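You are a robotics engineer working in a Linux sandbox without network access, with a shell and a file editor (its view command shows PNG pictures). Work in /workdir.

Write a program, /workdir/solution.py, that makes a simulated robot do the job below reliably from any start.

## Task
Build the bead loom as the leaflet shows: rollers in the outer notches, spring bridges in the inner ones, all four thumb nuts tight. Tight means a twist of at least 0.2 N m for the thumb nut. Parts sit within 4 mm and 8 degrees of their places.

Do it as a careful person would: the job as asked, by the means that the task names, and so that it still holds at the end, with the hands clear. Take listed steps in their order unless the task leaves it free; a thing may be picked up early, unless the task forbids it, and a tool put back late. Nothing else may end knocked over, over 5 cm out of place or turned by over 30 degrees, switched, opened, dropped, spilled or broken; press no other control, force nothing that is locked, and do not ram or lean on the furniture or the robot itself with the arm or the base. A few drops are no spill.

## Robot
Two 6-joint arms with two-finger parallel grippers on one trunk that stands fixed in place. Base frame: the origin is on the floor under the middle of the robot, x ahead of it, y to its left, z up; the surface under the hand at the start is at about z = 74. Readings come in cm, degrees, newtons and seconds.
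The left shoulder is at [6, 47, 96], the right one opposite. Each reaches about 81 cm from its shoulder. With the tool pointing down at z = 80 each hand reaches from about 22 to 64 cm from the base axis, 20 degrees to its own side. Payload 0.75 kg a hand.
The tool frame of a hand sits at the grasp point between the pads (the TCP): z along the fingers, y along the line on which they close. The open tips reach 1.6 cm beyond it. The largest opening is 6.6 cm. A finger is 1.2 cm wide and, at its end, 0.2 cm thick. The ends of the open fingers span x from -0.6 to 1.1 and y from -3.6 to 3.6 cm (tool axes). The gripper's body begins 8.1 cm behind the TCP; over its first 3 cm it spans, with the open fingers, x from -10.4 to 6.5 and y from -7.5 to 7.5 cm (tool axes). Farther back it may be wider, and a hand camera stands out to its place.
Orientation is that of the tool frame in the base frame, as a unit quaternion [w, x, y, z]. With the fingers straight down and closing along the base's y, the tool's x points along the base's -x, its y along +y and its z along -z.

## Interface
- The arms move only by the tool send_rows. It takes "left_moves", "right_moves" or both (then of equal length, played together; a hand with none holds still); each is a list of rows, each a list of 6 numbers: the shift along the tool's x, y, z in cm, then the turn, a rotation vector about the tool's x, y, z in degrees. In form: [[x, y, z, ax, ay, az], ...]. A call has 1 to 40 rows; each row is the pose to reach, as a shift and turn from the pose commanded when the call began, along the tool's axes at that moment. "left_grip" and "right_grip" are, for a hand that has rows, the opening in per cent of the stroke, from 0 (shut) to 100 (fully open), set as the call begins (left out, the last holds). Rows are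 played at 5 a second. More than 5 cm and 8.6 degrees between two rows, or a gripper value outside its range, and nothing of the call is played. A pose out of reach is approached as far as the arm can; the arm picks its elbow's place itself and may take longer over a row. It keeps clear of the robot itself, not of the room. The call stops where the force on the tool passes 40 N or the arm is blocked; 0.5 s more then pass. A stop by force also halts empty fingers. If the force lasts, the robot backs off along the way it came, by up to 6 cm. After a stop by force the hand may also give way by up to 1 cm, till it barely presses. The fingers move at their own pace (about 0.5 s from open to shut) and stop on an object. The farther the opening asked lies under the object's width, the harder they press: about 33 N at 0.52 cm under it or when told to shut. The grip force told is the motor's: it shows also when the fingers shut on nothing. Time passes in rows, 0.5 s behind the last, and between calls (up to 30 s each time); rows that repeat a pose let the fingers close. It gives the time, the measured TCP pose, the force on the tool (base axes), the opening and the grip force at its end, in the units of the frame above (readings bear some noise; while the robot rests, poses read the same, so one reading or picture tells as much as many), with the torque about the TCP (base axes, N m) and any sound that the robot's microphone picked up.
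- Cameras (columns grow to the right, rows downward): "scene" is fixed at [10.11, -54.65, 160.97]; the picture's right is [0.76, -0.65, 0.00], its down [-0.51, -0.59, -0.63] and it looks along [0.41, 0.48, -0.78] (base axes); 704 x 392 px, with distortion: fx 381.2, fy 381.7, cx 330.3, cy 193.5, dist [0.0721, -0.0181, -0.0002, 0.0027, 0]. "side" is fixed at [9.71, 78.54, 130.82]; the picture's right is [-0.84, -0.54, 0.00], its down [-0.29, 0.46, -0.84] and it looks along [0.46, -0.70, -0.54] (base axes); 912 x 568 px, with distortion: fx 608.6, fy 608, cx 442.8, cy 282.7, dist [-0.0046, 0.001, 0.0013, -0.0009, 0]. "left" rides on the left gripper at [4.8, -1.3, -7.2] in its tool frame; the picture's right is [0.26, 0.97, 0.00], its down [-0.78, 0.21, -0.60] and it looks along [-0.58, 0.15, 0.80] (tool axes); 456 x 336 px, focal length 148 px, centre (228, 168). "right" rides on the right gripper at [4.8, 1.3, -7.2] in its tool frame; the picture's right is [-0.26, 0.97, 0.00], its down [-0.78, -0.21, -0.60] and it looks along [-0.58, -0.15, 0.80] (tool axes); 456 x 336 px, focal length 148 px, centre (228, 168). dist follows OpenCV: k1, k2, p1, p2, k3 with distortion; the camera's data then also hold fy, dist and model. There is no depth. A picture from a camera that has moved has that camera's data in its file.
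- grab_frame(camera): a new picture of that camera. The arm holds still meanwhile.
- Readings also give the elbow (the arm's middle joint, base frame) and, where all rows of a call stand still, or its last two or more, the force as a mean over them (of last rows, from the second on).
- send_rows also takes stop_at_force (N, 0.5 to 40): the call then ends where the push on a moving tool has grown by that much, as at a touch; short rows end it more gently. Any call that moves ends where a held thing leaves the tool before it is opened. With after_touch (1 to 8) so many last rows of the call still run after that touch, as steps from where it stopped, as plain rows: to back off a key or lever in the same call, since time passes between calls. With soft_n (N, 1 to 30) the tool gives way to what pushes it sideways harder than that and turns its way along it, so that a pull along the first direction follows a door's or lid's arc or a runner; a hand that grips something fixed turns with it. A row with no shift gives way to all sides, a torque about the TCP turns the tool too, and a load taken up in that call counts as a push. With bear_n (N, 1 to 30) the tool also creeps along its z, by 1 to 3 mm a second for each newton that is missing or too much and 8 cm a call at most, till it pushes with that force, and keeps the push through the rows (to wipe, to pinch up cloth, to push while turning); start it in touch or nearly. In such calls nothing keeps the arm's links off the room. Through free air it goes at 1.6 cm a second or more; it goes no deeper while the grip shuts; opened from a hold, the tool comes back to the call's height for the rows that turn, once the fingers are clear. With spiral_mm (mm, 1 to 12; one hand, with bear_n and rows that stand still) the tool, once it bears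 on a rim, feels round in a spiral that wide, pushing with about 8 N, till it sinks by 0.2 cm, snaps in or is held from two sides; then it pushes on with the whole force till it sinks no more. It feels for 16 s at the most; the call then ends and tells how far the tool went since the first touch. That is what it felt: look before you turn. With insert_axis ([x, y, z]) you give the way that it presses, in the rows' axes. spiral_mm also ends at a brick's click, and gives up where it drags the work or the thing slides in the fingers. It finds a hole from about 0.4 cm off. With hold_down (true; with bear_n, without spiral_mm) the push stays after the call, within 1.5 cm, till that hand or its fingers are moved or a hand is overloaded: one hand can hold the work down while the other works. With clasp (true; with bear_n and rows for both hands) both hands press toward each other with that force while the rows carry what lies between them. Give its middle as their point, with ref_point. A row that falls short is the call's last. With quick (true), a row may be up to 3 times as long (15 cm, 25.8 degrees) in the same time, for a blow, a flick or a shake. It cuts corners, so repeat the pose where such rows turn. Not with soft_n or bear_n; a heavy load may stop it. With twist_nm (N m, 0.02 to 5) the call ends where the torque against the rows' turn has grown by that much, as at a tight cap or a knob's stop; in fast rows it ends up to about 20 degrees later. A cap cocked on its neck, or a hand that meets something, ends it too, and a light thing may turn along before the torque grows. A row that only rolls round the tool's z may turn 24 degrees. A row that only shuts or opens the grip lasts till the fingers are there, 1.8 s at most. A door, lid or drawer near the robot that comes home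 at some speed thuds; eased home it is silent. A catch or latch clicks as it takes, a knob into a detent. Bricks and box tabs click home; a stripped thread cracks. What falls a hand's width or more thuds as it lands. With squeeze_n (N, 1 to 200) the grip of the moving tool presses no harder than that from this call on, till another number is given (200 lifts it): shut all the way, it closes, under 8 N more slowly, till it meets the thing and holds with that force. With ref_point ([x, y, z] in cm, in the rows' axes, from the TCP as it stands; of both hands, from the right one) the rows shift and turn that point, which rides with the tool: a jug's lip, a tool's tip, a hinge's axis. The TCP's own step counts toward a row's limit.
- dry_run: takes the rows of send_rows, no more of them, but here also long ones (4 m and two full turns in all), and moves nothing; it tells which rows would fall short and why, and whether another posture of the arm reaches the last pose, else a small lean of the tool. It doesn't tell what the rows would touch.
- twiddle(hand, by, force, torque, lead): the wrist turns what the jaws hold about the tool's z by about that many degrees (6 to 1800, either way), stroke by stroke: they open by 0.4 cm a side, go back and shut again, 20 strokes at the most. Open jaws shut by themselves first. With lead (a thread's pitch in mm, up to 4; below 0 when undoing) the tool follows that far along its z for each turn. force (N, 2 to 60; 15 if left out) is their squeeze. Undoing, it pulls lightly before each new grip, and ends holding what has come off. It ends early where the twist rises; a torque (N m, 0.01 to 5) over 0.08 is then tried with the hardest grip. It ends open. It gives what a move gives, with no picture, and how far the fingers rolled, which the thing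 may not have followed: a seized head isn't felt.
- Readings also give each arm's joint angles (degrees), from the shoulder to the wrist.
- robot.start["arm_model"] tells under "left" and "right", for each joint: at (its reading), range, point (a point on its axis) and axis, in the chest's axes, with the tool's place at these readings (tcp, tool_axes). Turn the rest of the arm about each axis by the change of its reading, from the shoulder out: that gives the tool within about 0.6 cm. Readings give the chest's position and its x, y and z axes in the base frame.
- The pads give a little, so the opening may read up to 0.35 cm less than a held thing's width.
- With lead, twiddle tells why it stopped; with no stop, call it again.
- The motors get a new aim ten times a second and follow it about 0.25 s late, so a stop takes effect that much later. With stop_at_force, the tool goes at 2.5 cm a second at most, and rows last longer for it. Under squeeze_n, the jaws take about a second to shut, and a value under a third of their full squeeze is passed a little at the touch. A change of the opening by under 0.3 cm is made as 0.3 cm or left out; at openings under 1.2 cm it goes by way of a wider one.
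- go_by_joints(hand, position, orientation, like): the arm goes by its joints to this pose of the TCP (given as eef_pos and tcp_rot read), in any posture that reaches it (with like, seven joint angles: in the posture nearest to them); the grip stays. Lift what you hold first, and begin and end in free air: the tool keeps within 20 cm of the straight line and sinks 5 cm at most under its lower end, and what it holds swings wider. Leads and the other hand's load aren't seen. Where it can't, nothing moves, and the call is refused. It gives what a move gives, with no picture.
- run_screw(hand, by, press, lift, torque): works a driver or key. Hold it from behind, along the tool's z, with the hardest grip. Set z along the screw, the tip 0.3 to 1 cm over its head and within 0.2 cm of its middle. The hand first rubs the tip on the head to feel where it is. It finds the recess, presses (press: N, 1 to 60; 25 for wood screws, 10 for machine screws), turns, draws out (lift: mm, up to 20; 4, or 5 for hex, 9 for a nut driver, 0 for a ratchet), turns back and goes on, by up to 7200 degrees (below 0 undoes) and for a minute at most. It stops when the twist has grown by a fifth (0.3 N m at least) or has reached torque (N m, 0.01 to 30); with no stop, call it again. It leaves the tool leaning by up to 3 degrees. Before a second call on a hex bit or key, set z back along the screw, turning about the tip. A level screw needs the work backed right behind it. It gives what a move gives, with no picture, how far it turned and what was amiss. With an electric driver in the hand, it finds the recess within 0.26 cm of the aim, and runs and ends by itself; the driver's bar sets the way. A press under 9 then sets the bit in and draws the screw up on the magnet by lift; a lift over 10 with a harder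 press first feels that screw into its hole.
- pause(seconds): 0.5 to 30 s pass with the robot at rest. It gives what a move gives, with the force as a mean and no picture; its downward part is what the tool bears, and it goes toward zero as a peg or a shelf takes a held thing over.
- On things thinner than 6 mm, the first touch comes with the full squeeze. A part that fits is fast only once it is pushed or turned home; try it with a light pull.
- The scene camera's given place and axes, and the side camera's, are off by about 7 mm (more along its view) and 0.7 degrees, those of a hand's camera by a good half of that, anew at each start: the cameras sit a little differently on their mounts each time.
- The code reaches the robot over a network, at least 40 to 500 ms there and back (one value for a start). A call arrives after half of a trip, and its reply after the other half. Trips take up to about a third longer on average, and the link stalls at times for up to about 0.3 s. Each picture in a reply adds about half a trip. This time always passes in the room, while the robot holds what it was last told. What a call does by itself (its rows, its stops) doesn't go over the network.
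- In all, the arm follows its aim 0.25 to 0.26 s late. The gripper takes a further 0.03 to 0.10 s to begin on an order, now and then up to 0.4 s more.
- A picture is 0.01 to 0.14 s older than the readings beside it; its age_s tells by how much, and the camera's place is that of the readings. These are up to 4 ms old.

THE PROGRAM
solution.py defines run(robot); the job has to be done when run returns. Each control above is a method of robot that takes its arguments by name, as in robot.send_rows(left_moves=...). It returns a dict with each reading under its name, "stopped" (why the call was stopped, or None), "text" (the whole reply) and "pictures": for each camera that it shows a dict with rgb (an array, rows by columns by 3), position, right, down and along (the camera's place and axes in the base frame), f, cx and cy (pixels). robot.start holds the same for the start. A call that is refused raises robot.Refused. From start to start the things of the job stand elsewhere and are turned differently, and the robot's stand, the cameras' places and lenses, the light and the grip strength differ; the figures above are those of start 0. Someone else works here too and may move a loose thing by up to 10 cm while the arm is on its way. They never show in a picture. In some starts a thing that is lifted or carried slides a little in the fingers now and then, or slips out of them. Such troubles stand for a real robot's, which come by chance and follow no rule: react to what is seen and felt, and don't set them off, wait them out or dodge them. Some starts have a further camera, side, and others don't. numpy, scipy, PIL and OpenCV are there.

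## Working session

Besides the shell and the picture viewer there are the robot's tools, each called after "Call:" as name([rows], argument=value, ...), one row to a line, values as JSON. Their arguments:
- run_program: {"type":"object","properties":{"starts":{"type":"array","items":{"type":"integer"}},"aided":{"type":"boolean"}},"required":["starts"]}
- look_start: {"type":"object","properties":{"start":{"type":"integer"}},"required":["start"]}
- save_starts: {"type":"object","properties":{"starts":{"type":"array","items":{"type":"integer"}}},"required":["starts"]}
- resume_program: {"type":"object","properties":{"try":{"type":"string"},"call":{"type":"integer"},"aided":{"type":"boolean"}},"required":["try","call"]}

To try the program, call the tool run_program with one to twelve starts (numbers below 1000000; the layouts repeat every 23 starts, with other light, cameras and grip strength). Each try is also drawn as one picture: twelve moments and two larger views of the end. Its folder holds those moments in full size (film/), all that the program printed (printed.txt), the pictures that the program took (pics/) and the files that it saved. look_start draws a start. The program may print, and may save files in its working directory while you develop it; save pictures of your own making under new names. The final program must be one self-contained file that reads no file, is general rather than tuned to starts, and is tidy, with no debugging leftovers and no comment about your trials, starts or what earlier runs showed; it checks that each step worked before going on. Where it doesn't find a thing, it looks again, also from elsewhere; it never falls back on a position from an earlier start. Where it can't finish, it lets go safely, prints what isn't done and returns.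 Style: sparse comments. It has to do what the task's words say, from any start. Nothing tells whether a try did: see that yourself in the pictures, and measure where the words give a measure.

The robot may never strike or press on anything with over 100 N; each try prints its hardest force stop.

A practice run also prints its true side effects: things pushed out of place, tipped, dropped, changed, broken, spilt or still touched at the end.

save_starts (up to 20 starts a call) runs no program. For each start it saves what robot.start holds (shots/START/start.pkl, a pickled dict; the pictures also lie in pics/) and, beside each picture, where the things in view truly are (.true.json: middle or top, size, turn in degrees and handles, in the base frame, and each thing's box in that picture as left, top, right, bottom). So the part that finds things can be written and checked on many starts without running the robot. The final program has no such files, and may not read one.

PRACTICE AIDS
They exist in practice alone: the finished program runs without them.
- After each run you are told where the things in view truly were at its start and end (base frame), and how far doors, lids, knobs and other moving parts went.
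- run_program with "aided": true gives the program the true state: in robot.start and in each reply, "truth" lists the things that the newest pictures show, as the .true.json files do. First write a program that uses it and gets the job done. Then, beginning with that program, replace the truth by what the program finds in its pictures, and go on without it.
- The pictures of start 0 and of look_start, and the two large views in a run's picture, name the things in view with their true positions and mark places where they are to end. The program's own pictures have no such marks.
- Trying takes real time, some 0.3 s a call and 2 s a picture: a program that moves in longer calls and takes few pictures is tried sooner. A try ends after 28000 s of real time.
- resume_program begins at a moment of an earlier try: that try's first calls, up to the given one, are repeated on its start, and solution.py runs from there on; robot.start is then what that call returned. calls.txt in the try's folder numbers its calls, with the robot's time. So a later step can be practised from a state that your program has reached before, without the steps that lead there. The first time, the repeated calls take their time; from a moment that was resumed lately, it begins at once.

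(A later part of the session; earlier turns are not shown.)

Call:
run_program(starts=[1012,1013,1014,1015,1016,1017,1018,1019,1020,1021,1022,1023])

```text
start 1012: the program ran to its end; ended at 2593 s after 1188 calls; force stops 0; side effects: none; picture: runs/051_start1012/film.png
truly, at the start (base frame, cm): loom base middle [48.8, -2.3, 78.4], turned -98.0 degrees; warp roller middle [42.8, 45.1, 75.1], turned 106.0 degrees; spring bridge middle [51.5, 30.5, 76.3], turned 89.0 degrees; loom cheek middle [65.4, 29.9, 77.5], turned -178.0 degrees; clamp bar middle [58.2, 23.2, 75.3], turned -85.0 degrees; loom cheek middle [77.5, 36.8, 76.7], turned 108.0 degrees; clamp bar middle [54.7, 22.9, 75.3], turned 104.0 degrees; warp roller middle [41.5, -42.4, 75.6], turned -37.0 degrees; spring bridge middle [47.7, -26.1, 76.3], turned -159.0 degrees; loom cheek middle [64.0, -22.8, 77.5], turned -33.0 degrees; clamp bar middle [53.6, -24.1, 75.3], turned 66.0 degrees; loom cheek middle [63.1, -38.9, 77.5], turned -86.0 degrees; clamp bar middle [56.3, -37.7, 75.3], turned -38.0 degrees; thumb nut middle [42.4, 19.2, 75.3], turned 95.0 degrees; thumb nut middle [61.5, 34.6, 75.5], turned 115.0 degrees; thumb nut middle [40.6, -23.2, 74.8], turned -178.0 degrees
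truly, at the end (base frame, cm): loom base middle [38.8, 0.3, 78.4], turned -96.0 degrees; warp roller middle [40.0, 12.0, 80.0], turned 84.0 degrees; spring bridge middle [39.7, 8.4, 81.1], turned 84.0 degrees; loom cheek middle [35.0, 10.7, 78.2], turned 84.0 degrees; clamp bar middle [35.0, 10.8, 81.0], turned -95.0 degrees; loom cheek middle [44.6, 9.8, 78.2], turned 84.0 degrees; clamp bar middle [44.6, 9.8, 81.0], turned 87.0 degrees; warp roller middle [37.5, -11.4, 80.0], turned -96.0 degrees; spring bridge middle [37.8, -7.7, 81.1], turned 84.0 degrees; loom cheek middle [42.5, -10.1, 78.2], turned 84.0 degrees; clamp bar middle [42.5, -10.1, 81.0], turned 85.0 degrees; loom cheek middle [33.0, -9.1, 78.2], turned -96.0 degrees; clamp bar middle [33.0, -9.1, 81.0], turned 84.0 degrees; thumb nut middle [44.6, 9.8, 82.3], turned 112.0 degrees; thumb nut middle [35.0, 10.8, 82.3], turned 55.0 degrees; thumb nut middle [33.0, -9.1, 82.3], turned -151.0 degrees
The loom is built and all four nuts are tight.

start 1013: the program ran to its end; ended at 2445 s after 1202 calls; force stops 0; side effects: none; picture: runs/051_start1013/film.png
truly, at the start (base frame, cm): loom base middle [48.4, 4.8, 78.4], turned -161.0 degrees; warp roller middle [42.4, 60.1, 75.1], turned -115.0 degrees; spring bridge middle [44.5, 40.0, 76.3], turned -90.0 degrees; loom cheek middle [57.0, 32.3, 77.5], turned -90.0 degrees; clamp bar middle [52.8, 34.4, 75.3], turned -68.0 degrees; loom cheek middle [56.9, 44.7, 77.5], turned -45.0 degrees; clamp bar middle [44.7, 32.9, 75.3], turned -117.0 degrees; warp roller middle [47.4, -33.4, 75.1], turned 101.0 degrees; spring bridge middle [44.5, -23.0, 76.3], turned -90.0 degrees; loom cheek middle [57.0, -15.3, 77.5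], turned -90.0 degrees; clamp bar middle [51.7, -17.1, 75.3], turned 73.0 degrees; loom cheek middle [57.0, -25.7, 77.5], turned -90.0 degrees; clamp bar middle [45.6, -10.5, 75.3], turned -7.0 degrees; thumb nut middle [28.7, 25.7, 74.7], turned 138.0 degrees; thumb nut middle [38.0, 32.7, 75.5], turned -124.0 degrees; thumb nut middle [35.6, -22.6, 74.8], turned 95.0 degrees
truly, at the end (base frame, cm): loom base middle [31.2, 7.5, 78.4], turned -97.0 degrees; warp roller middle [32.8, 19.3, 80.0], turned -98.0 degrees; spring bridge middle [32.4, 15.6, 81.1], turned -97.0 degrees; loom cheek middle [37.2, 16.9, 78.2], turned -97.0 degrees; clamp bar middle [27.7, 18.1, 81.0], turned -101.0 degrees; loom cheek middle [27.7, 18.1, 78.2], turned -97.0 degrees; clamp bar middle [37.2, 16.9, 81.0], turned 84.0 degrees; warp roller middle [29.6, -4.1, 80.0], turned 83.0 degrees; spring bridge middle [30.1, -0.5, 81.1], turned -97.0 degrees; loom cheek middle [34.6, -3.0, 78.2], turned -97.0 degrees; clamp bar middle [25.1, -1.7, 81.0], turned 82.0 degrees; loom cheek middle [25.1, -1.8, 78.2], turned -97.0 degrees; clamp bar middle [34.7, -3.0, 81.0], turned 84.0 degrees; thumb nut middle [37.2, 16.8, 82.3], turned 108.0 degrees; thumb nut middle [27.6, 18.0, 82.3], turned 166.0 degrees; thumb nut middle [25.1, -1.8, 82.3], turned 104.0 degrees
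Trying again: no loose nut is in sight
The loom is built and all four nuts are tight.

start 1014: the program ran to its end; ended at 2469 s after 1181 calls; force stops 0; side effects: none; picture: runs/051_start1014/film.png
truly, at the start (base frame, cm): loom base middle [51.1, -0.2, 78.4], turned -32.0 degrees; warp roller middle [49.5, 35.0, 75.9], turned -90.0 degrees; spring bridge middle [44.5, 22.5, 76.3], turned 149.0 degrees; loom cheek middle [62.0, 22.3, 77.5], turned -90.0 degrees; clamp bar middle [56.3, 22.3, 75.3], turned -90.0 degrees; loom cheek middle [74.0, 35.1, 76.7], turned -158.0 degrees; clamp bar middle [50.8, 22.3, 75.3], turned -90.0 degrees; warp roller middle [35.0, -49.0, 75.1], turned 39.0 degrees; spring bridge middle [49.1, -33.3, 76.3], turned -92.0 degrees; loom cheek middle [62.7, -17.8, 76.7], turned -158.0 degrees; clamp bar middle [40.9, -20.9, 74.9], turned 81.0 degrees; loom cheek middle [64.2, -37.0, 77.5], turned -90.0 degrees; clamp bar middle [55.3, -38.3, 75.3], turned -173.0 degrees; thumb nut middle [34.2, 20.2, 74.7], turned -7.0 degrees; thumb nut middle [61.2, 38.5, 75.1], turned -93.0 degrees; thumb nut middle [58.4, -25.6, 75.5], turned 13.0 degrees
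truly, at the end (base frame, cm): loom base middle [38.3, 0.5, 78.4], turned -94.0 degrees; warp roller middle [39.1, 12.3, 80.0], turned -94.0 degrees; spring bridge middle [38.8, 8.6, 81.1], turned 86.0 degrees; loom cheek middle [34.3, 10.8, 78.2], turned -94.0 degrees; clamp bar middle [43.8, 10.1, 81.0], turned -95.0 degrees; loom cheek middle [43.8, 10.1, 78.2], turned 86.0 degrees; clamp bar middle [34.2, 10.8, 81.0], turned -94.0 degrees; warp roller middle [37.4, -11.2, 80.0], turned 85.0 degrees; spring bridge middle [37.6, -7.6, 81.1], turned -95.0 degrees; loom cheek middle [42.3, -9.8, 78.2], turned -95.0 degrees; clamp bar middle [42.3, -9.8, 81.0], turned 85.0 degrees; loom cheek middle [32.7, -9.0, 78.2], turned -94.0 degrees; clamp bar middle [32.8, -9.0, 81.0], turned -95.0 degrees; thumb nut middle [34.2, 10.9, 82.3], turned -50.0 degrees; thumb nut middle [43.8, 10.2, 82.3], turned -109.0 degrees; thumb nut middle [32.7, -9.1, 82.3], turned 16.0 degrees
Trying again: the fingers did not close on the bar
The loom is built and all four nuts are tight.

start 1015: the program ran to its end; ended at 2840 s after 1285 calls; force stops 0; side effects: none; picture: runs/051_start1015/film.png
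truly, at the start (base frame, cm): loom base middle [42.5, -9.6, 78.4], turned 177.0 degrees; warp roller middle [41.6, 27.3, 75.9], turned 82.0 degrees; spring bridge middle [30.7, 27.3, 74.6], turned -31.0 degrees; loom cheek middle [53.0, 18.4, 77.5], turned -88.0 degrees; clamp bar middle [47.3, 18.2, 75.3], turned -88.0 degrees; loom cheek middle [64.7, 30.5, 76.7], turned 161.0 degrees; clamp bar middle [41.8, 18.0, 75.3], turned -88.0 degrees; warp roller middle [32.5, -46.4, 75.9], turned 67.0 degrees; spring bridge middle [30.6, -39.2, 76.2], turned -89.0 degrees; loom cheek middle [69.1, -43.0, 76.7], turned 51.0 degrees; clamp bar middle [47.7, -41.7, 75.3], turned -32.0 degrees; loom cheek middle [51.9, -30.4, 77.5], turned -65.0 degrees; clamp bar middle [30.3, -32.7, 75.2], turned 9.0 degrees; thumb nut middle [32.0, 10.9, 74.7], turned -175.0 degrees; thumb nut middle [50.7, 30.9, 75.5], turned 81.0 degrees; thumb nut middle [43.9, -23.9, 74.7], turned -141.0 degrees
truly, at the end (base frame, cm): loom base middle [29.7, -5.2, 78.4], turned -103.0 degrees; warp roller middle [32.4, 6.4, 80.0], turned 77.0 degrees; spring bridge middle [31.6, 2.7, 81.1], turned -103.0 degrees; loom cheek middle [27.2, 5.6, 78.2], turned -103.0 degrees; clamp bar middle [36.6, 3.5, 81.0], turned -103.0 degrees; loom cheek middle [36.6, 3.5, 78.2], turned 77.0 degrees; clamp bar middle [27.2, 5.6, 81.0], turned -102.0 degrees; warp roller middle [27.1, -16.8, 80.0], turned 77.0 degrees; spring bridge middle [28.0, -13.1, 81.1], turned -103.0 degrees; loom cheek middle [32.2, -16.0, 78.2], turned 77.0 degrees; clamp bar middle [22.8, -13.9, 81.0], turned 76.0 degrees; loom cheek middle [22.8, -13.9, 78.2], turned 77.0 degrees; clamp bar middle [32.2, -16.0, 81.0], turned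 -105.0 degrees; thumb nut middle [36.6, 3.5, 82.3], turned 176.0 degrees; thumb nut middle [27.2, 5.6, 82.3], turned -19.0 degrees; thumb nut middle [22.8, -13.9, 82.3], turned 162.0 degrees
The loom is built and all four nuts are tight.

start 1016: the program ran to its end; ended at 3237 s after 1462 calls; force stops 0; side effects: none; picture: runs/051_start1016/film.png
truly, at the start (base frame, cm): loom base middle [44.6, -0.2, 78.4], turned -21.0 degrees; warp roller middle [44.5, 35.0, 75.9], turned -90.0 degrees; spring bridge middle [44.5, 30.0, 76.3], turned -90.0 degrees; loom cheek middle [57.0, 22.3, 77.5], turned -90.0 degrees; clamp bar middle [51.3, 22.3, 75.3], turned -90.0 degrees; loom cheek middle [57.3, 29.4, 77.5], turned -17.0 degrees; clamp bar middle [35.3, 30.9, 74.5], turned -90.0 degrees; warp roller middle [44.5, -38.0, 75.9], turned -90.0 degrees; spring bridge middle [35.2, -31.7, 76.1], turned -91.0 degrees; loom cheek middle [69.4, -35.9, 76.7], turned 1.0 degrees; clamp bar middle [35.8, -20.4, 74.9], turned -89.0 degrees; loom cheek middle [57.0, -35.7, 77.5], turned -90.0 degrees; clamp bar middle [45.8, -19.8, 75.2], turned 43.0 degrees; thumb nut middle [30.8, 15.0, 74.7], turned 171.0 degrees; thumb nut middle [40.0, 24.9, 75.5], turned 90.0 degrees; thumb nut middle [39.6, -26.4, 75.5], turned 173.0 degrees
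truly, at the end (base frame, cm): loom base middle [37.5, 0.1, 78.4], turned -86.0 degrees; warp roller middle [36.8, 11.9, 80.0], turned -86.0 degrees; spring bridge middle [37.1, 8.2, 81.1], turned -86.0 degrees; loom cheek middle [32.0, 9.7, 78.2], turned -86.0 degrees; clamp bar middle [32.0, 9.7, 81.0], turned -86.0 degrees; loom cheek middle [41.6, 10.4, 78.2], turned -86.0 degrees; clamp bar middle [41.6, 10.4, 81.0], turned -86.0 degrees; warp roller middle [38.5, -11.7, 80.0], turned -86.0 degrees; spring bridge middle [38.1, -8.0, 81.1], turned -86.0 degrees; loom cheek middle [43.0, -9.5, 78.2], turned 94.0 degrees; clamp bar middle [43.1, -9.5, 81.0], turned -86.0 degrees; loom cheek middle [33.5, -10.2, 78.2], turned -86.0 degrees; clamp bar middle [33.4, -10.2, 81.0], turned 94.0 degrees; thumb nut middle [41.6, 10.4, 82.3], turned 132.0 degrees; thumb nut middle [32.0, 9.7, 82.3], turned 45.0 degrees; thumb nut middle [33.4, -10.2, 82.3], turned 170.0 degrees
Trying again: the hand did not get there: stopped in row 30 (left hand): the held thing left the tool; the commanded pose is now the measured one
Trying again: the hand did not get there: stopped in row 5 (left hand): the held thing left the tool; the commanded pose is now the measured one
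Trying again: the cheek has slipped out
Trying again: the fingers did not close on the bar
The loom is built and all four nuts are tight.

start 1017: the program ran to its end; ended at 2757 s after 1120 calls; force stops 0; side effects: none; picture: runs/051_start1017/film.png
truly, at the start (base frame, cm): loom base middle [43.5, -2.1, 78.4], turned 164.0 degrees; warp roller middle [45.0, 36.1, 75.9], turned -89.0 degrees; spring bridge middle [45.1, 31.1, 76.3], turned -89.0 degrees; loom cheek middle [57.8, 23.7, 77.5], turned -89.0 degrees; clamp bar middle [52.1, 23.6, 75.3], turned -89.0 degrees; loom cheek middle [70.1, 35.6, 76.7], turned -57.0 degrees; clamp bar middle [43.5, 23.1, 75.3], turned -108.0 degrees; warp roller middle [44.5, -38.0, 75.9], turned -90.0 degrees; spring bridge middle [44.5, -33.0, 76.3], turned -90.0 degrees; loom cheek middle [58.5, -31.5, 77.5], turned 171.0 degrees; clamp bar middle [55.5, -36.6, 75.3], turned 164.0 degrees; loom cheek middle [66.9, -38.3, 76.7], turned 137.0 degrees; clamp bar middle [49.0, -22.4, 75.3], turned 12.0 degrees; thumb nut middle [59.0, 15.8, 74.7], turned 58.0 degrees; thumb nut middle [35.6, 25.4, 74.7], turned -115.0 degrees; thumb nut middle [36.7, -19.1, 74.9], turned -159.0 degrees
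truly, at the end (base frame, cm): loom base middle [36.6, 0.7, 78.4], turned 87.0 degrees; warp roller middle [37.4, 12.5, 80.0], turned -92.0 degrees; spring bridge middle [37.2, 8.8, 81.1], turned -92.0 degrees; loom cheek middle [32.3, 10.9, 78.2], turned -93.0 degrees; clamp bar middle [32.3, 10.9, 81.0], turned -92.0 degrees; loom cheek middle [42.0, 10.4, 78.2], turned 87.0 degrees; clamp bar middle [42.0, 10.4, 81.0], turned -93.0 degrees; warp roller middle [36.1, -11.1, 80.0], turned -93.0 degrees; spring bridge middle [36.2, -7.5, 81.1], turned -93.0 degrees; loom cheek middle [31.4, -9.1, 78.2], turned -93.0 degrees; clamp bar middle [41.0, -9.5, 81.0], turned -93.0 degrees; loom cheek middle [41.0, -9.5, 78.2], turned -93.0 degrees; clamp bar middle [31.4, -9.1, 81.0], turned 86.0 degrees; thumb nut middle [41.9, 10.5, 82.3], turned -13.0 degrees; thumb nut middle [32.3, 10.9, 82.3], turned 179.0 degrees; thumb nut middle [41.0, -9.5, 82.3], turned 16.0 degrees
The loom is built and all four nuts are tight.

start 1018: the program ran to its end; ended at 2871 s after 1245 calls; force stops 0; side effects: none; picture: runs/051_start1018/film.png
truly, at the start (base frame, cm): loom base middle [47.1, -5.9, 78.4], turned -11.0 degrees; warp roller middle [31.1, 37.6, 75.1], turned 157.0 degrees; spring bridge middle [49.5, 25.0, 76.3], turned -90.0 degrees; loom cheek middle [62.0, 17.3, 77.5], turned -90.0 degrees; clamp bar middle [56.3, 17.3, 75.3], turned -90.0 degrees; loom cheek middle [69.2, 29.2, 74.9], turned 86.0 degrees; clamp bar middle [52.4, 30.1, 75.3], turned -175.0 degrees; warp roller middle [41.9, -45.5, 75.7], turned 79.0 degrees; spring bridge middle [55.7, -41.5, 76.3], turned 175.0 degrees; loom cheek middle [63.8, -31.1, 77.5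], turned -91.0 degrees; clamp bar middle [58.1, -31.0, 75.3], turned -91.0 degrees; loom cheek middle [63.6, -41.5, 77.5], turned -91.0 degrees; clamp bar middle [52.6, -30.9, 75.3], turned -91.0 degrees; thumb nut middle [33.0, 9.8, 74.7], turned 170.0 degrees; thumb nut middle [51.7, 20.5, 75.5], turned 158.0 degrees; thumb nut middle [49.6, -24.7, 74.8], turned 41.0 degrees
truly, at the end (base frame, cm): loom base middle [35.9, -2.8, 78.4], turned 77.0 degrees; warp roller middle [38.7, 8.6, 80.0], turned -103.0 degrees; spring bridge middle [37.8, 5.0, 81.1], turned -103.0 degrees; loom cheek middle [33.5, 7.9, 78.2], turned -103.0 degrees; clamp bar middle [42.8, 5.8, 81.0], turned -104.0 degrees; loom cheek middle [42.8, 5.8, 78.2], turned 77.0 degrees; clamp bar middle [33.5, 7.9, 81.0], turned 78.0 degrees; warp roller middle [33.5, -14.4, 80.0], turned 77.0 degrees; spring bridge middle [34.1, -10.7, 81.1], turned 77.0 degrees; loom cheek middle [38.4, -13.6, 78.2], turned 77.0 degrees; clamp bar middle [38.4, -13.6, 81.0], turned 77.0 degrees; loom cheek middle [29.0, -11.5, 78.2], turned -103.0 degrees; clamp bar middle [29.0, -11.5, 81.0], turned -104.0 degrees; thumb nut middle [42.8, 5.9, 82.3], turned 67.0 degrees; thumb nut middle [33.4, 8.0, 82.3], turned 95.0 degrees; thumb nut middle [38.4, -13.6, 82.3], turned 29.0 degrees
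Trying again: the fingers did not close on the bar
The loom is built and all four nuts are tight.

start 1019: the program ran to its end; ended at 3013 s after 1297 calls; force stops 0; side effects: none; picture: runs/051_start1019/film.png
truly, at the start (base frame, cm): loom base middle [53.7, -6.9, 78.4], turned 177.0 degrees; warp roller middle [53.9, 23.8, 75.9], turned 141.0 degrees; spring bridge middle [40.4, 15.8, 75.5], turned -179.0 degrees; loom cheek middle [62.0, 12.3, 77.5], turned -90.0 degrees; clamp bar middle [56.3, 12.3, 75.3], turned -90.0 degrees; loom cheek middle [76.1, 23.2, 76.7], turned 112.0 degrees; clamp bar middle [50.8, 12.3, 75.3], turned -90.0 degrees; warp roller middle [46.7, -48.2, 75.9], turned -86.0 degrees; spring bridge middle [54.1, -42.5, 76.3], turned 69.0 degrees; loom cheek middle [63.8, -32.3, 77.5], turned -116.0 degrees; clamp bar middle [56.3, -35.3, 75.3], turned -90.0 degrees; loom cheek middle [68.8, -49.3, 75.3], turned 52.0 degrees; clamp bar middle [50.8, -35.3, 75.3], turned -90.0 degrees; thumb nut middle [56.6, 4.6, 74.7], turned 117.0 degrees; thumb nut middle [45.0, 14.9, 75.5], turned 90.0 degrees; thumb nut middle [40.5, -29.0, 74.7], turned -7.0 degrees
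truly, at the end (base frame, cm): loom base middle [36.7, -6.7, 78.4], turned 97.0 degrees; warp roller middle [35.3, 5.0, 80.0], turned 97.0 degrees; spring bridge middle [35.6, 1.3, 81.1], turned -83.0 degrees; loom cheek middle [30.7, 2.7, 78.2], turned -83.0 degrees; clamp bar middle [40.3, 3.7, 81.0], turned -84.0 degrees; loom cheek middle [42.7, -16.0, 78.2], turned 97.0 degrees; clamp bar middle [30.7, 2.6, 81.0], turned -83.0 degrees; warp roller middle [38.3, -18.4, 80.0], turned -84.0 degrees; spring bridge middle [37.7, -14.8, 81.1], turned 96.0 degrees; loom cheek middle [33.2, -17.2, 78.2], turned -83.0 degrees; clamp bar middle [42.7, -16.0, 81.0], turned -84.0 degrees; loom cheek middle [40.2, 3.8, 78.2], turned -83.0 degrees; clamp bar middle [33.1, -17.2, 81.0], turned -84.0 degrees; thumb nut middle [40.3, 3.8, 82.3], turned 77.0 degrees; thumb nut middle [30.7, 2.7, 82.3], turned 43.0 degrees; thumb nut middle [42.6, -16.0, 82.3], turned -32.0 degrees
Trying again: the fingers do not get down
Trying again: the fingers did not close on the nut
The loom is built and all four nuts are tight.

start 1020: the program ran to its end; ended at 2568 s after 1270 calls; force stops 0; side effects: none; picture: runs/051_start1020/film.png
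truly, at the start (base frame, cm): loom base middle [47.9, 7.5, 78.4], turned 8.0 degrees; warp roller middle [44.5, 41.0, 75.9], turned -83.0 degrees; spring bridge middle [45.1, 36.1, 76.3], turned -83.0 degrees; loom cheek middle [65.7, 39.8, 76.7], turned -90.0 degrees; clamp bar middle [55.1, 37.0, 75.3], turned -42.0 degrees; loom cheek middle [71.8, 39.0, 76.7], turned -111.0 degrees; clamp bar middle [47.4, 28.6, 75.3], turned -83.0 degrees; warp roller middle [50.4, -32.5, 75.9], turned -94.0 degrees; spring bridge middle [50.8, -27.5, 76.3], turned -94.0 degrees; loom cheek middle [63.7, -20.6, 77.5], turned -94.0 degrees; clamp bar middle [58.0, -20.2, 75.3], turned -94.0 degrees; loom cheek middle [70.4, -33.1, 74.9], turned -105.0 degrees; clamp bar middle [52.6, -19.9, 75.3], turned -94.0 degrees; thumb nut middle [45.8, 19.6, 74.7], turned 93.0 degrees; thumb nut middle [40.8, 29.8, 75.5], turned -101.0 degrees; thumb nut middle [48.6, -16.3, 75.5], turned 26.0 degrees
truly, at the end (base frame, cm): loom base middle [36.6, 2.3, 78.4], turned 75.0 degrees; warp roller middle [39.8, 13.6, 80.0], turned -105.0 degrees; spring bridge middle [38.7, 10.1, 81.1], turned -105.0 degrees; loom cheek middle [34.7, 13.2, 78.2], turned -105.0 degrees; clamp bar middle [34.7, 13.1, 81.0], turned -106.0 degrees; loom cheek middle [43.9, 10.6, 78.2], turned 74.0 degrees; clamp bar middle [43.9, 10.6, 81.0], turned -106.0 degrees; warp roller middle [33.7, -9.2, 80.0], turned -106.0 degrees; spring bridge middle [34.6, -5.6, 81.1], turned -105.0 degrees; loom cheek middle [29.4, -6.1, 78.2], turned 74.0 degrees; clamp bar middle [38.6, -8.6, 81.0], turned -105.0 degrees; loom cheek middle [38.6, -8.6, 78.2], turned -106.0 degrees; clamp bar middle [29.3, -6.1, 81.0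], turned -106.0 degrees; thumb nut middle [43.9, 10.6, 82.3], turned 81.0 degrees; thumb nut middle [34.7, 13.2, 82.3], turned -164.0 degrees; thumb nut middle [29.3, -6.1, 82.3], turned 1.0 degrees
Trying again: the fingers did not close on the roller
Trying again: the fingers did not close on the bar
The loom is built and all four nuts are tight.

start 1021: the program ran to its end; ended at 2624 s after 1135 calls; force stops 0; side effects: none; picture: runs/051_start1021/film.png
truly, at the start (base frame, cm): loom base middle [39.7, -2.1, 78.4], turned 126.0 degrees; warp roller middle [53.4, 35.4, 75.9], turned -114.0 degrees; spring bridge middle [44.5, 30.0, 76.3], turned -90.0 degrees; loom cheek middle [57.1, 27.7, 77.5], turned 140.0 degrees; clamp bar middle [44.9, 24.2, 75.3], turned 93.0 degrees; loom cheek middle [67.9, 34.6, 76.7], turned 56.0 degrees; clamp bar middle [35.3, 23.5, 74.5], turned -90.0 degrees; warp roller middle [44.5, -38.0, 75.9], turned -90.0 degrees; spring bridge middle [44.5, -33.0, 76.3], turned -90.0 degrees; loom cheek middle [57.5, -21.1, 77.5], turned 74.0 degrees; clamp bar middle [51.1, -22.4, 75.3], turned -86.0 degrees; loom cheek middle [58.4, -32.4, 77.5], turned -42.0 degrees; clamp bar middle [42.5, -26.9, 75.3], turned -5.0 degrees; thumb nut middle [33.5, 17.2, 74.7], turned 49.0 degrees; thumb nut middle [40.5, 22.2, 75.5], turned -15.0 degrees; thumb nut middle [35.5, -30.9, 74.8], turned 42.0 degrees
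truly, at the end (base frame, cm): loom base middle [36.7, 0.2, 78.4], turned 83.0 degrees; warp roller middle [38.2, 12.0, 80.0], turned -97.0 degrees; spring bridge middle [37.9, 8.3, 81.1], turned -97.0 degrees; loom cheek middle [33.2, 10.8, 78.2], turned 83.0 degrees; clamp bar middle [33.2, 10.8, 81.0], turned 83.0 degrees; loom cheek middle [42.8, 9.6, 78.2], turned -97.0 degrees; clamp bar middle [42.8, 9.5, 81.0], turned -94.0 degrees; warp roller middle [35.3, -11.5, 80.0], turned -98.0 degrees; spring bridge middle [35.6, -7.8, 81.1], turned -97.0 degrees; loom cheek middle [40.2, -10.3, 78.2], turned 83.0 degrees; clamp bar middle [40.2, -10.3, 81.0], turned -97.0 degrees; loom cheek middle [30.7, -9.1, 78.2], turned 83.0 degrees; clamp bar middle [30.7, -9.1, 81.0], turned 83.0 degrees; thumb nut middle [33.2, 10.8, 82.3], turned 13.0 degrees; thumb nut middle [42.7, 9.6, 82.3], turned -80.0 degrees; thumb nut middle [30.7, -9.1, 82.3], turned 67.0 degrees
The loom is built and all four nuts are tight.

start 1022: the program ran to its end; ended at 2487 s after 1124 calls; force stops 0; side effects: none; picture: runs/051_start1022/film.png
truly, at the start (base frame, cm): loom base middle [42.8, 5.5, 78.4], turned -93.0 degrees; warp roller middle [45.2, 41.8, 75.9], turned 61.0 degrees; spring bridge middle [39.5, 35.0, 76.3], turned -90.0 degrees; loom cheek middle [53.9, 28.7, 77.5], turned -123.0 degrees; clamp bar middle [46.3, 27.3, 75.3], turned -90.0 degrees; loom cheek middle [59.4, 41.2, 74.9], turned -76.0 degrees; clamp bar middle [37.9, 30.6, 75.3], turned -35.0 degrees; warp roller middle [41.6, -33.5, 75.9], turned -89.0 degrees; spring bridge middle [39.4, -26.4, 76.3], turned -88.0 degrees; loom cheek middle [54.0, -23.9, 77.5],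 turned -86.0 degrees; clamp bar middle [48.1, -20.6, 75.3], turned -89.0 degrees; loom cheek middle [56.3, -34.3, 77.5], turned 49.0 degrees; clamp bar middle [38.2, -19.0, 75.3], turned -163.0 degrees; thumb nut middle [33.2, 25.2, 75.5], turned -3.0 degrees; thumb nut middle [30.4, 31.8, 74.8], turned -36.0 degrees; thumb nut middle [30.4, -17.8, 74.7], turned 180.0 degrees
truly, at the end (base frame, cm): loom base middle [35.5, 2.8, 78.4], turned -98.0 degrees; warp roller middle [37.3, 14.5, 80.0], turned 82.0 degrees; spring bridge middle [36.8, 10.8, 81.1], turned -98.0 degrees; loom cheek middle [32.2, 13.3, 78.2], turned 82.0 degrees; clamp bar middle [41.7, 12.1, 81.0], turned -98.0 degrees; loom cheek middle [41.7, 12.0, 78.2], turned 82.0 degrees; clamp bar middle [32.2, 13.4, 81.0], turned -96.0 degrees; warp roller middle [33.9, -8.9, 80.0], turned -98.0 degrees; spring bridge middle [34.3, -5.2, 81.1], turned -98.0 degrees; loom cheek middle [38.9, -7.8, 78.2], turned -98.0 degrees; clamp bar middle [38.9, -7.8, 81.0], turned -99.0 degrees; loom cheek middle [29.4, -6.4, 78.2], turned 82.0 degrees; clamp bar middle [29.4, -6.4, 81.0], turned -98.0 degrees; thumb nut middle [32.2, 13.4, 82.3], turned -79.0 degrees; thumb nut middle [41.7, 12.0, 82.3], turned -142.0 degrees; thumb nut middle [29.4, -6.4, 82.3], turned 158.0 degrees
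The loom is built and all four nuts are tight.

start 1023: the program ran to its end; ended at 3386 s after 1542 calls; force stops 0; side effects: none; picture: runs/051_start1023/film.png
truly, at the start (base frame, cm): loom base middle [53.2, 10.1, 78.4], turned 85.0 degrees; warp roller middle [29.0, 50.8, 75.1], turned -15.0 degrees; spring bridge middle [44.5, 40.0, 76.3], turned -90.0 degrees; loom cheek middle [57.0, 32.3, 77.5], turned -90.0 degrees; clamp bar middle [55.1, 40.9, 75.3], turned -60.0 degrees; loom cheek middle [74.2, 44.1, 76.7], turned -137.0 degrees; clamp bar middle [45.8, 32.3, 75.3], turned -90.0 degrees; warp roller middle [43.5, -27.5, 75.9], turned -87.0 degrees; spring bridge middle [43.3, -22.5, 76.3], turned -87.0 degrees; loom cheek middle [57.2, -16.4, 77.5], turned -173.0 degrees; clamp bar middle [53.3, -23.2, 75.3], turned -85.0 degrees; loom cheek middle [69.5, -27.6, 76.7], turned -105.0 degrees; clamp bar middle [54.2, -10.7, 75.3], turned 117.0 degrees; thumb nut middle [28.8, 22.3, 74.7], turned 161.0 degrees; thumb nut middle [42.8, 45.0, 75.6], turned -45.0 degrees; thumb nut middle [36.0, -32.0, 74.8], turned -147.0 degrees
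truly, at the end (base frame, cm): loom base middle [32.2, 7.7, 78.4], turned 86.0 degrees; warp roller middle [33.2, 19.4, 80.0], turned -94.0 degrees; spring bridge middle [32.8, 15.8, 81.1], turned -94.0 degrees; loom cheek middle [28.2, 18.0, 78.2], turned -94.0 degrees; clamp bar middle [37.8, 17.3, 81.0], turned -95.0 degrees; loom cheek middle [37.8, 17.3, 78.2], turned -94.0 degrees; clamp bar middle [28.2, 18.0, 81.0], turned 87.0 degrees; warp roller middle [31.5, -4.1, 80.0], turned -94.0 degrees; spring bridge middle [31.7, -0.4, 81.1], turned -94.0 degrees; loom cheek middle [26.8, -2.0, 78.2], turned -94.0 degrees; clamp bar middle [26.8, -2.0, 81.0], turned -94.0 degrees; loom cheek middle [36.4, -2.6, 78.2], turned -94.0 degrees; clamp bar middle [36.3, -2.6, 81.0], turned 84.0 degrees; thumb nut middle [28.2, 18.0, 82.3], turned 166.0 degrees; thumb nut middle [37.7, 17.3, 82.3], turned -47.0 degrees; thumb nut middle [36.3, -2.6, 82.3], turned -130.0 degrees
Trying again: the bar has shifted in the fingers
Trying again: the fingers did not close on the bar
Trying again: the nut is jammed between the rails
Trying again: the nut is jammed between the rails
Trying again: the nut is jammed between the rails
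Trying again: the nut is no longer where it was
The loom is built and all four nuts are tight.
```

```bash
cd /workdir; cat tools/ends.py; echo ------; cat tools/ends2.py; ls runs/051_start1012; ls runs/051_start1012/film; grep -il "crack" runs/051_*/calls.txt runs/051_*/printed.txt; grep -ic "thud" runs/051_*/calls.txt; head -3 runs/051_start1012/calls.txt | cut -c1-200
```

```text
import glob,sys
import numpy as np
from PIL import Image,ImageDraw
out=[]
for d in sorted(glob.glob('../runs/%s_*'%sys.argv[1])):
    im=Image.open(sorted(glob.glob(d+'/film/*.png'))[-1]).convert('RGB');w,h=im.size
    c=im.crop((int(.36*w),int(.2*h),int(.62*w),int(.64*h)));c=c.resize((400,int(400*c.height/c.width)),Image.LANCZOS)
    ImageDraw.Draw(c).text((4,4),d.split('start')[-1],fill='white');out.append(np.array(c))
print(w,h)
while len(out)%4: out.append(0*out[0])
Image.fromarray(np.vstack([np.hstack(out[i:i+4]) for i in range(0,len(out),4)])).save('../view/a.png')
------
import glob,sys,os
import numpy as np
from PIL import Image,ImageDraw
out=[]
for d in sorted(glob.glob('../runs/%s_*'%sys.argv[1])):
    if len(sys.argv)>2 and d.split('start')[-1] not in sys.argv[2].split(','): continue
    for side in('left','right'):
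        f=sorted(glob.glob(d+'/pics/*_%s.png'%side),key=lambda f:int(os.path.basename(f).split('_')[0]))[-2]
        c=Image.open(f).convert('RGB').crop((28,0,428,250))
        ImageDraw.Draw(c).text((4,4),d.split('start')[-1]+' '+side,fill='white');out.append(np.array(c))
while len(out)%4: out.append(0*out[0])
Image.fromarray(np.vstack([np.hstack(out[i:i+4]) for i in range(0,len(out),4)])).save('../view/a.png')
calls.txt
film
film.png
pics
printed.txt
solution.py
00_0s.png
01_50s.png
02_114s.png
03_235s.png
04_374s.png
05_591s.png
06_815s.png
07_1005s.png
08_1246s.png
09_1716s.png
10_2113s.png
11_2593s.png
runs/051_start1012/calls.txt:0
runs/051_start1013/calls.txt:0
runs/051_start1014/calls.txt:0
runs/051_start1015/calls.txt:0
runs/051_start1016/calls.txt:0
runs/051_start1017/calls.txt:0
runs/051_start1018/calls.txt:0
runs/051_start1019/calls.txt:0
runs/051_start1020/calls.txt:0
runs/051_start1021/calls.txt:0
runs/051_start1022/calls.txt:0
runs/051_start1023/calls.txt:0
1 2.8 s send_rows
2 5.3 s send_rows
3 6.3 s send_rows
```

```bash
cd /workdir/tools; python3 ends.py 051; cp ../view/a.png ../view/ends051.png; cmp ../solution.py ../runs/051_start1012/solution.py && echo same
```

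```text
640 400
same
```

View /workdir/view/ends051.png

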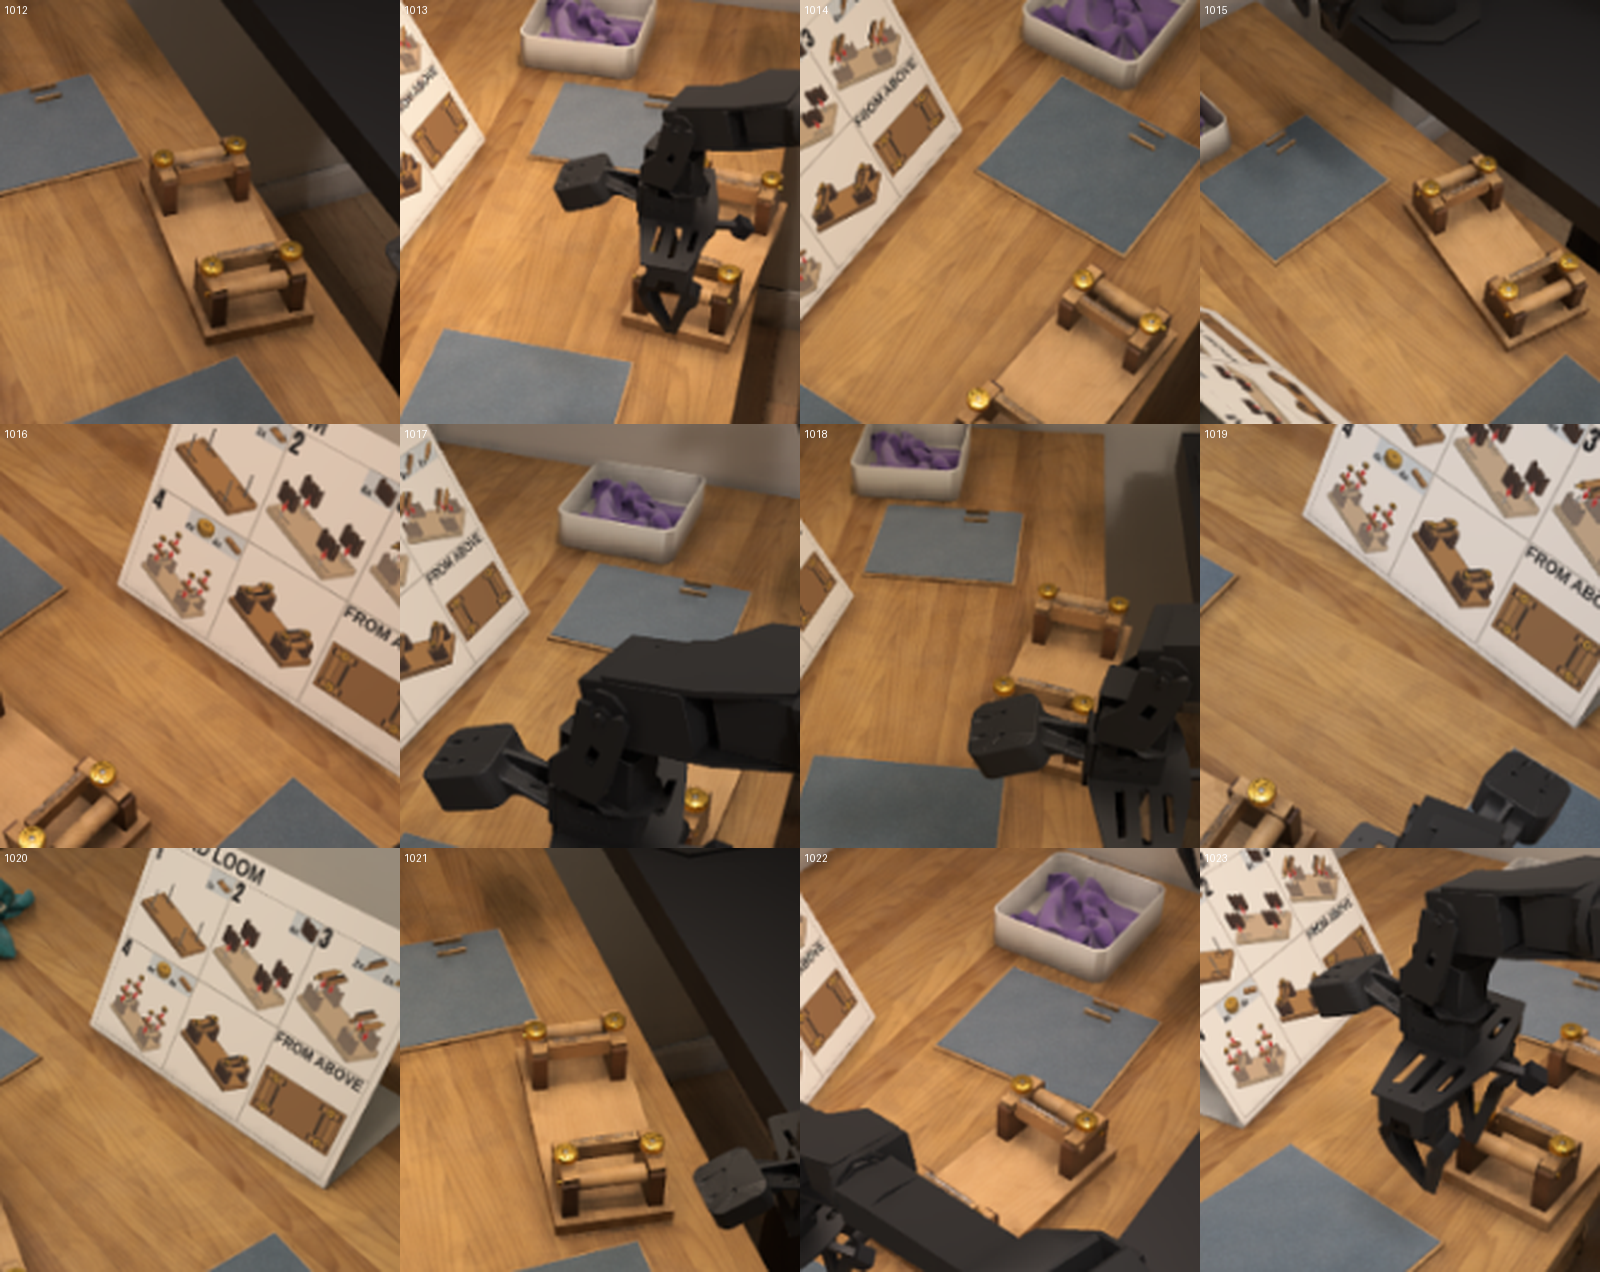

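```bash
cd /workdir/tools; python3 ends2.py 051 1013,1014,1016,1017,1019,1020,1022,1023; cp ../view/a.png ../view/ends051b.png
cat > t_end051.py <<'E'
import numpy as np
# base, then rollers r, bridges g, cheeks c, bars b as told at the end of run 051
D={1012:"38.8 0.3 -96|r 40.0 12.0 84|g 39.7 8.4 84|c 35.0 10.7 84|b 35.0 10.8 -95|c 44.6 9.8 84|b 44.6 9.8 87|r 37.5 -11.4 -96|g 37.8 -7.7 84|c 42.5 -10.1 84|b 42.5 -10.1 85|c 33.0 -9.1 -96|b 33.0 -9.1 84",
1013:"31.2 7.5 -97|r 32.8 19.3 -98|g 32.4 15.6 -97|c 37.2 16.9 -97|b 27.7 18.1 -101|c 27.7 18.1 -97|b 37.2 16.9 84|r 29.6 -4.1 83|g 30.1 -0.5 -97|c 34.6 -3.0 -97|b 25.1 -1.7 82|c 25.1 -1.8 -97|b 34.7 -3.0 84",
1014:"38.3 0.5 -94|r 39.1 12.3 -94|g 38.8 8.6 86|c 34.3 10.8 -94|b 43.8 10.1 -95|c 43.8 10.1 86|b 34.2 10.8 -94|r 37.4 -11.2 85|g 37.6 -7.6 -95|c 42.3 -9.8 -95|b 42.3 -9.8 85|c 32.7 -9.0 -94|b 32.8 -9.0 -95",
1015:"29.7 -5.2 -103|r 32.4 6.4 77|g 31.6 2.7 -103|c 27.2 5.6 -103|b 36.6 3.5 -103|c 36.6 3.5 77|b 27.2 5.6 -102|r 27.1 -16.8 77|g 28.0 -13.1 -103|c 32.2 -16.0 77|b 22.8 -13.9 76|c 22.8 -13.9 77|b 32.2 -16.0 -105",
1016:"37.5 0.1 -86|r 36.8 11.9 -86|g 37.1 8.2 -86|c 32.0 9.7 -86|b 32.0 9.7 -86|c 41.6 10.4 -86|b 41.6 10.4 -86|r 38.5 -11.7 -86|g 38.1 -8.0 -86|c 43.0 -9.5 94|b 43.1 -9.5 -86|c 33.5 -10.2 -86|b 33.4 -10.2 94",
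1017:"36.6 0.7 87|r 37.4 12.5 -92|g 37.2 8.8 -92|c 32.3 10.9 -93|b 32.3 10.9 -92|c 42.0 10.4 87|b 42.0 10.4 -93|r 36.1 -11.1 -93|g 36.2 -7.5 -93|c 31.4 -9.1 -93|b 41.0 -9.5 -93|c 41.0 -9.5 -93|b 31.4 -9.1 86",
1018:"35.9 -2.8 77|r 38.7 8.6 -103|g 37.8 5.0 -103|c 33.5 7.9 -103|b 42.8 5.8 -104|c 42.8 5.8 77|b 33.5 7.9 78|r 33.5 -14.4 77|g 34.1 -10.7 77|c 38.4 -13.6 77|b 38.4 -13.6 77|c 29.0 -11.5 -103|b 29.0 -11.5 -104",
1019:"36.7 -6.7 97|r 35.3 5.0 97|g 35.6 1.3 -83|c 30.7 2.7 -83|b 40.3 3.7 -84|c 42.7 -16.0 97|b 30.7 2.6 -83|r 38.3 -18.4 -84|g 37.7 -14.8 96|c 33.2 -17.2 -83|b 42.7 -16.0 -84|c 40.2 3.8 -83|b 33.1 -17.2 -84",
1020:"36.6 2.3 75|r 39.8 13.6 -105|g 38.7 10.1 -105|c 34.7 13.2 -105|b 34.7 13.1 -106|c 43.9 10.6 74|b 43.9 10.6 -106|r 33.7 -9.2 -106|g 34.6 -5.6 -105|c 29.4 -6.1 74|b 38.6 -8.6 -105|c 38.6 -8.6 -106|b 29.3 -6.1 -106",
1021:"36.7 0.2 83|r 38.2 12.0 -97|g 37.9 8.3 -97|c 33.2 10.8 83|b 33.2 10.8 83|c 42.8 9.6 -97|b 42.8 9.5 -94|r 35.3 -11.5 -98|g 35.6 -7.8 -97|c 40.2 -10.3 83|b 40.2 -10.3 -97|c 30.7 -9.1 83|b 30.7 -9.1 83",
1022:"35.5 2.8 -98|r 37.3 14.5 82|g 36.8 10.8 -98|c 32.2 13.3 82|b 41.7 12.1 -98|c 41.7 12.0 82|b 32.2 13.4 -96|r 33.9 -8.9 -98|g 34.3 -5.2 -98|c 38.9 -7.8 -98|b 38.9 -7.8 -99|c 29.4 -6.4 82|b 29.4 -6.4 -98",
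1023:"32.2 7.7 86|r 33.2 19.4 -94|g 32.8 15.8 -94|c 28.2 18.0 -94|b 37.8 17.3 -95|c 37.8 17.3 -94|b 28.2 18.0 87|r 31.5 -4.1 -94|g 31.7 -0.4 -94|c 26.8 -2.0 -94|b 26.8 -2.0 -94|c 36.4 -2.6 -94|b 36.3 -2.6 84"}
W=dict(r=(11.8,0),g=(8.1,0),c=(10,4.8),b=(10,4.8))
for s,t in D.items():
    b,*P=t.split('|');x,y,a=map(float,b.split());c,n=np.cos(np.radians(a)),np.sin(np.radians(a));d=[];e=[]
    for p in P:
        k,u,v,w=p.split();u,v=float(u)-x,float(v)-y
        d.append(np.linalg.norm(np.abs([c*u+n*v,-n*u+c*v])-W[k]));e.append(abs((float(w)-a+90)%180-90))
    print(s,'worst %.1f mm %.0f deg'%(10*max(d),max(e)))
E
python3 t_end051.py
```

```text
1012 worst 1.6 mm 3 deg
1013 worst 2.2 mm 4 deg
1014 worst 1.8 mm 1 deg
1015 worst 1.2 mm 2 deg
1016 worst 1.8 mm 0 deg
1017 worst 1.8 mm 1 deg
1018 worst 2.7 mm 1 deg
1019 worst 1.6 mm 1 deg
1020 worst 1.8 mm 1 deg
1021 worst 2.2 mm 3 deg
1022 worst 1.7 mm 2 deg
1023 worst 1.9 mm 2 deg
```

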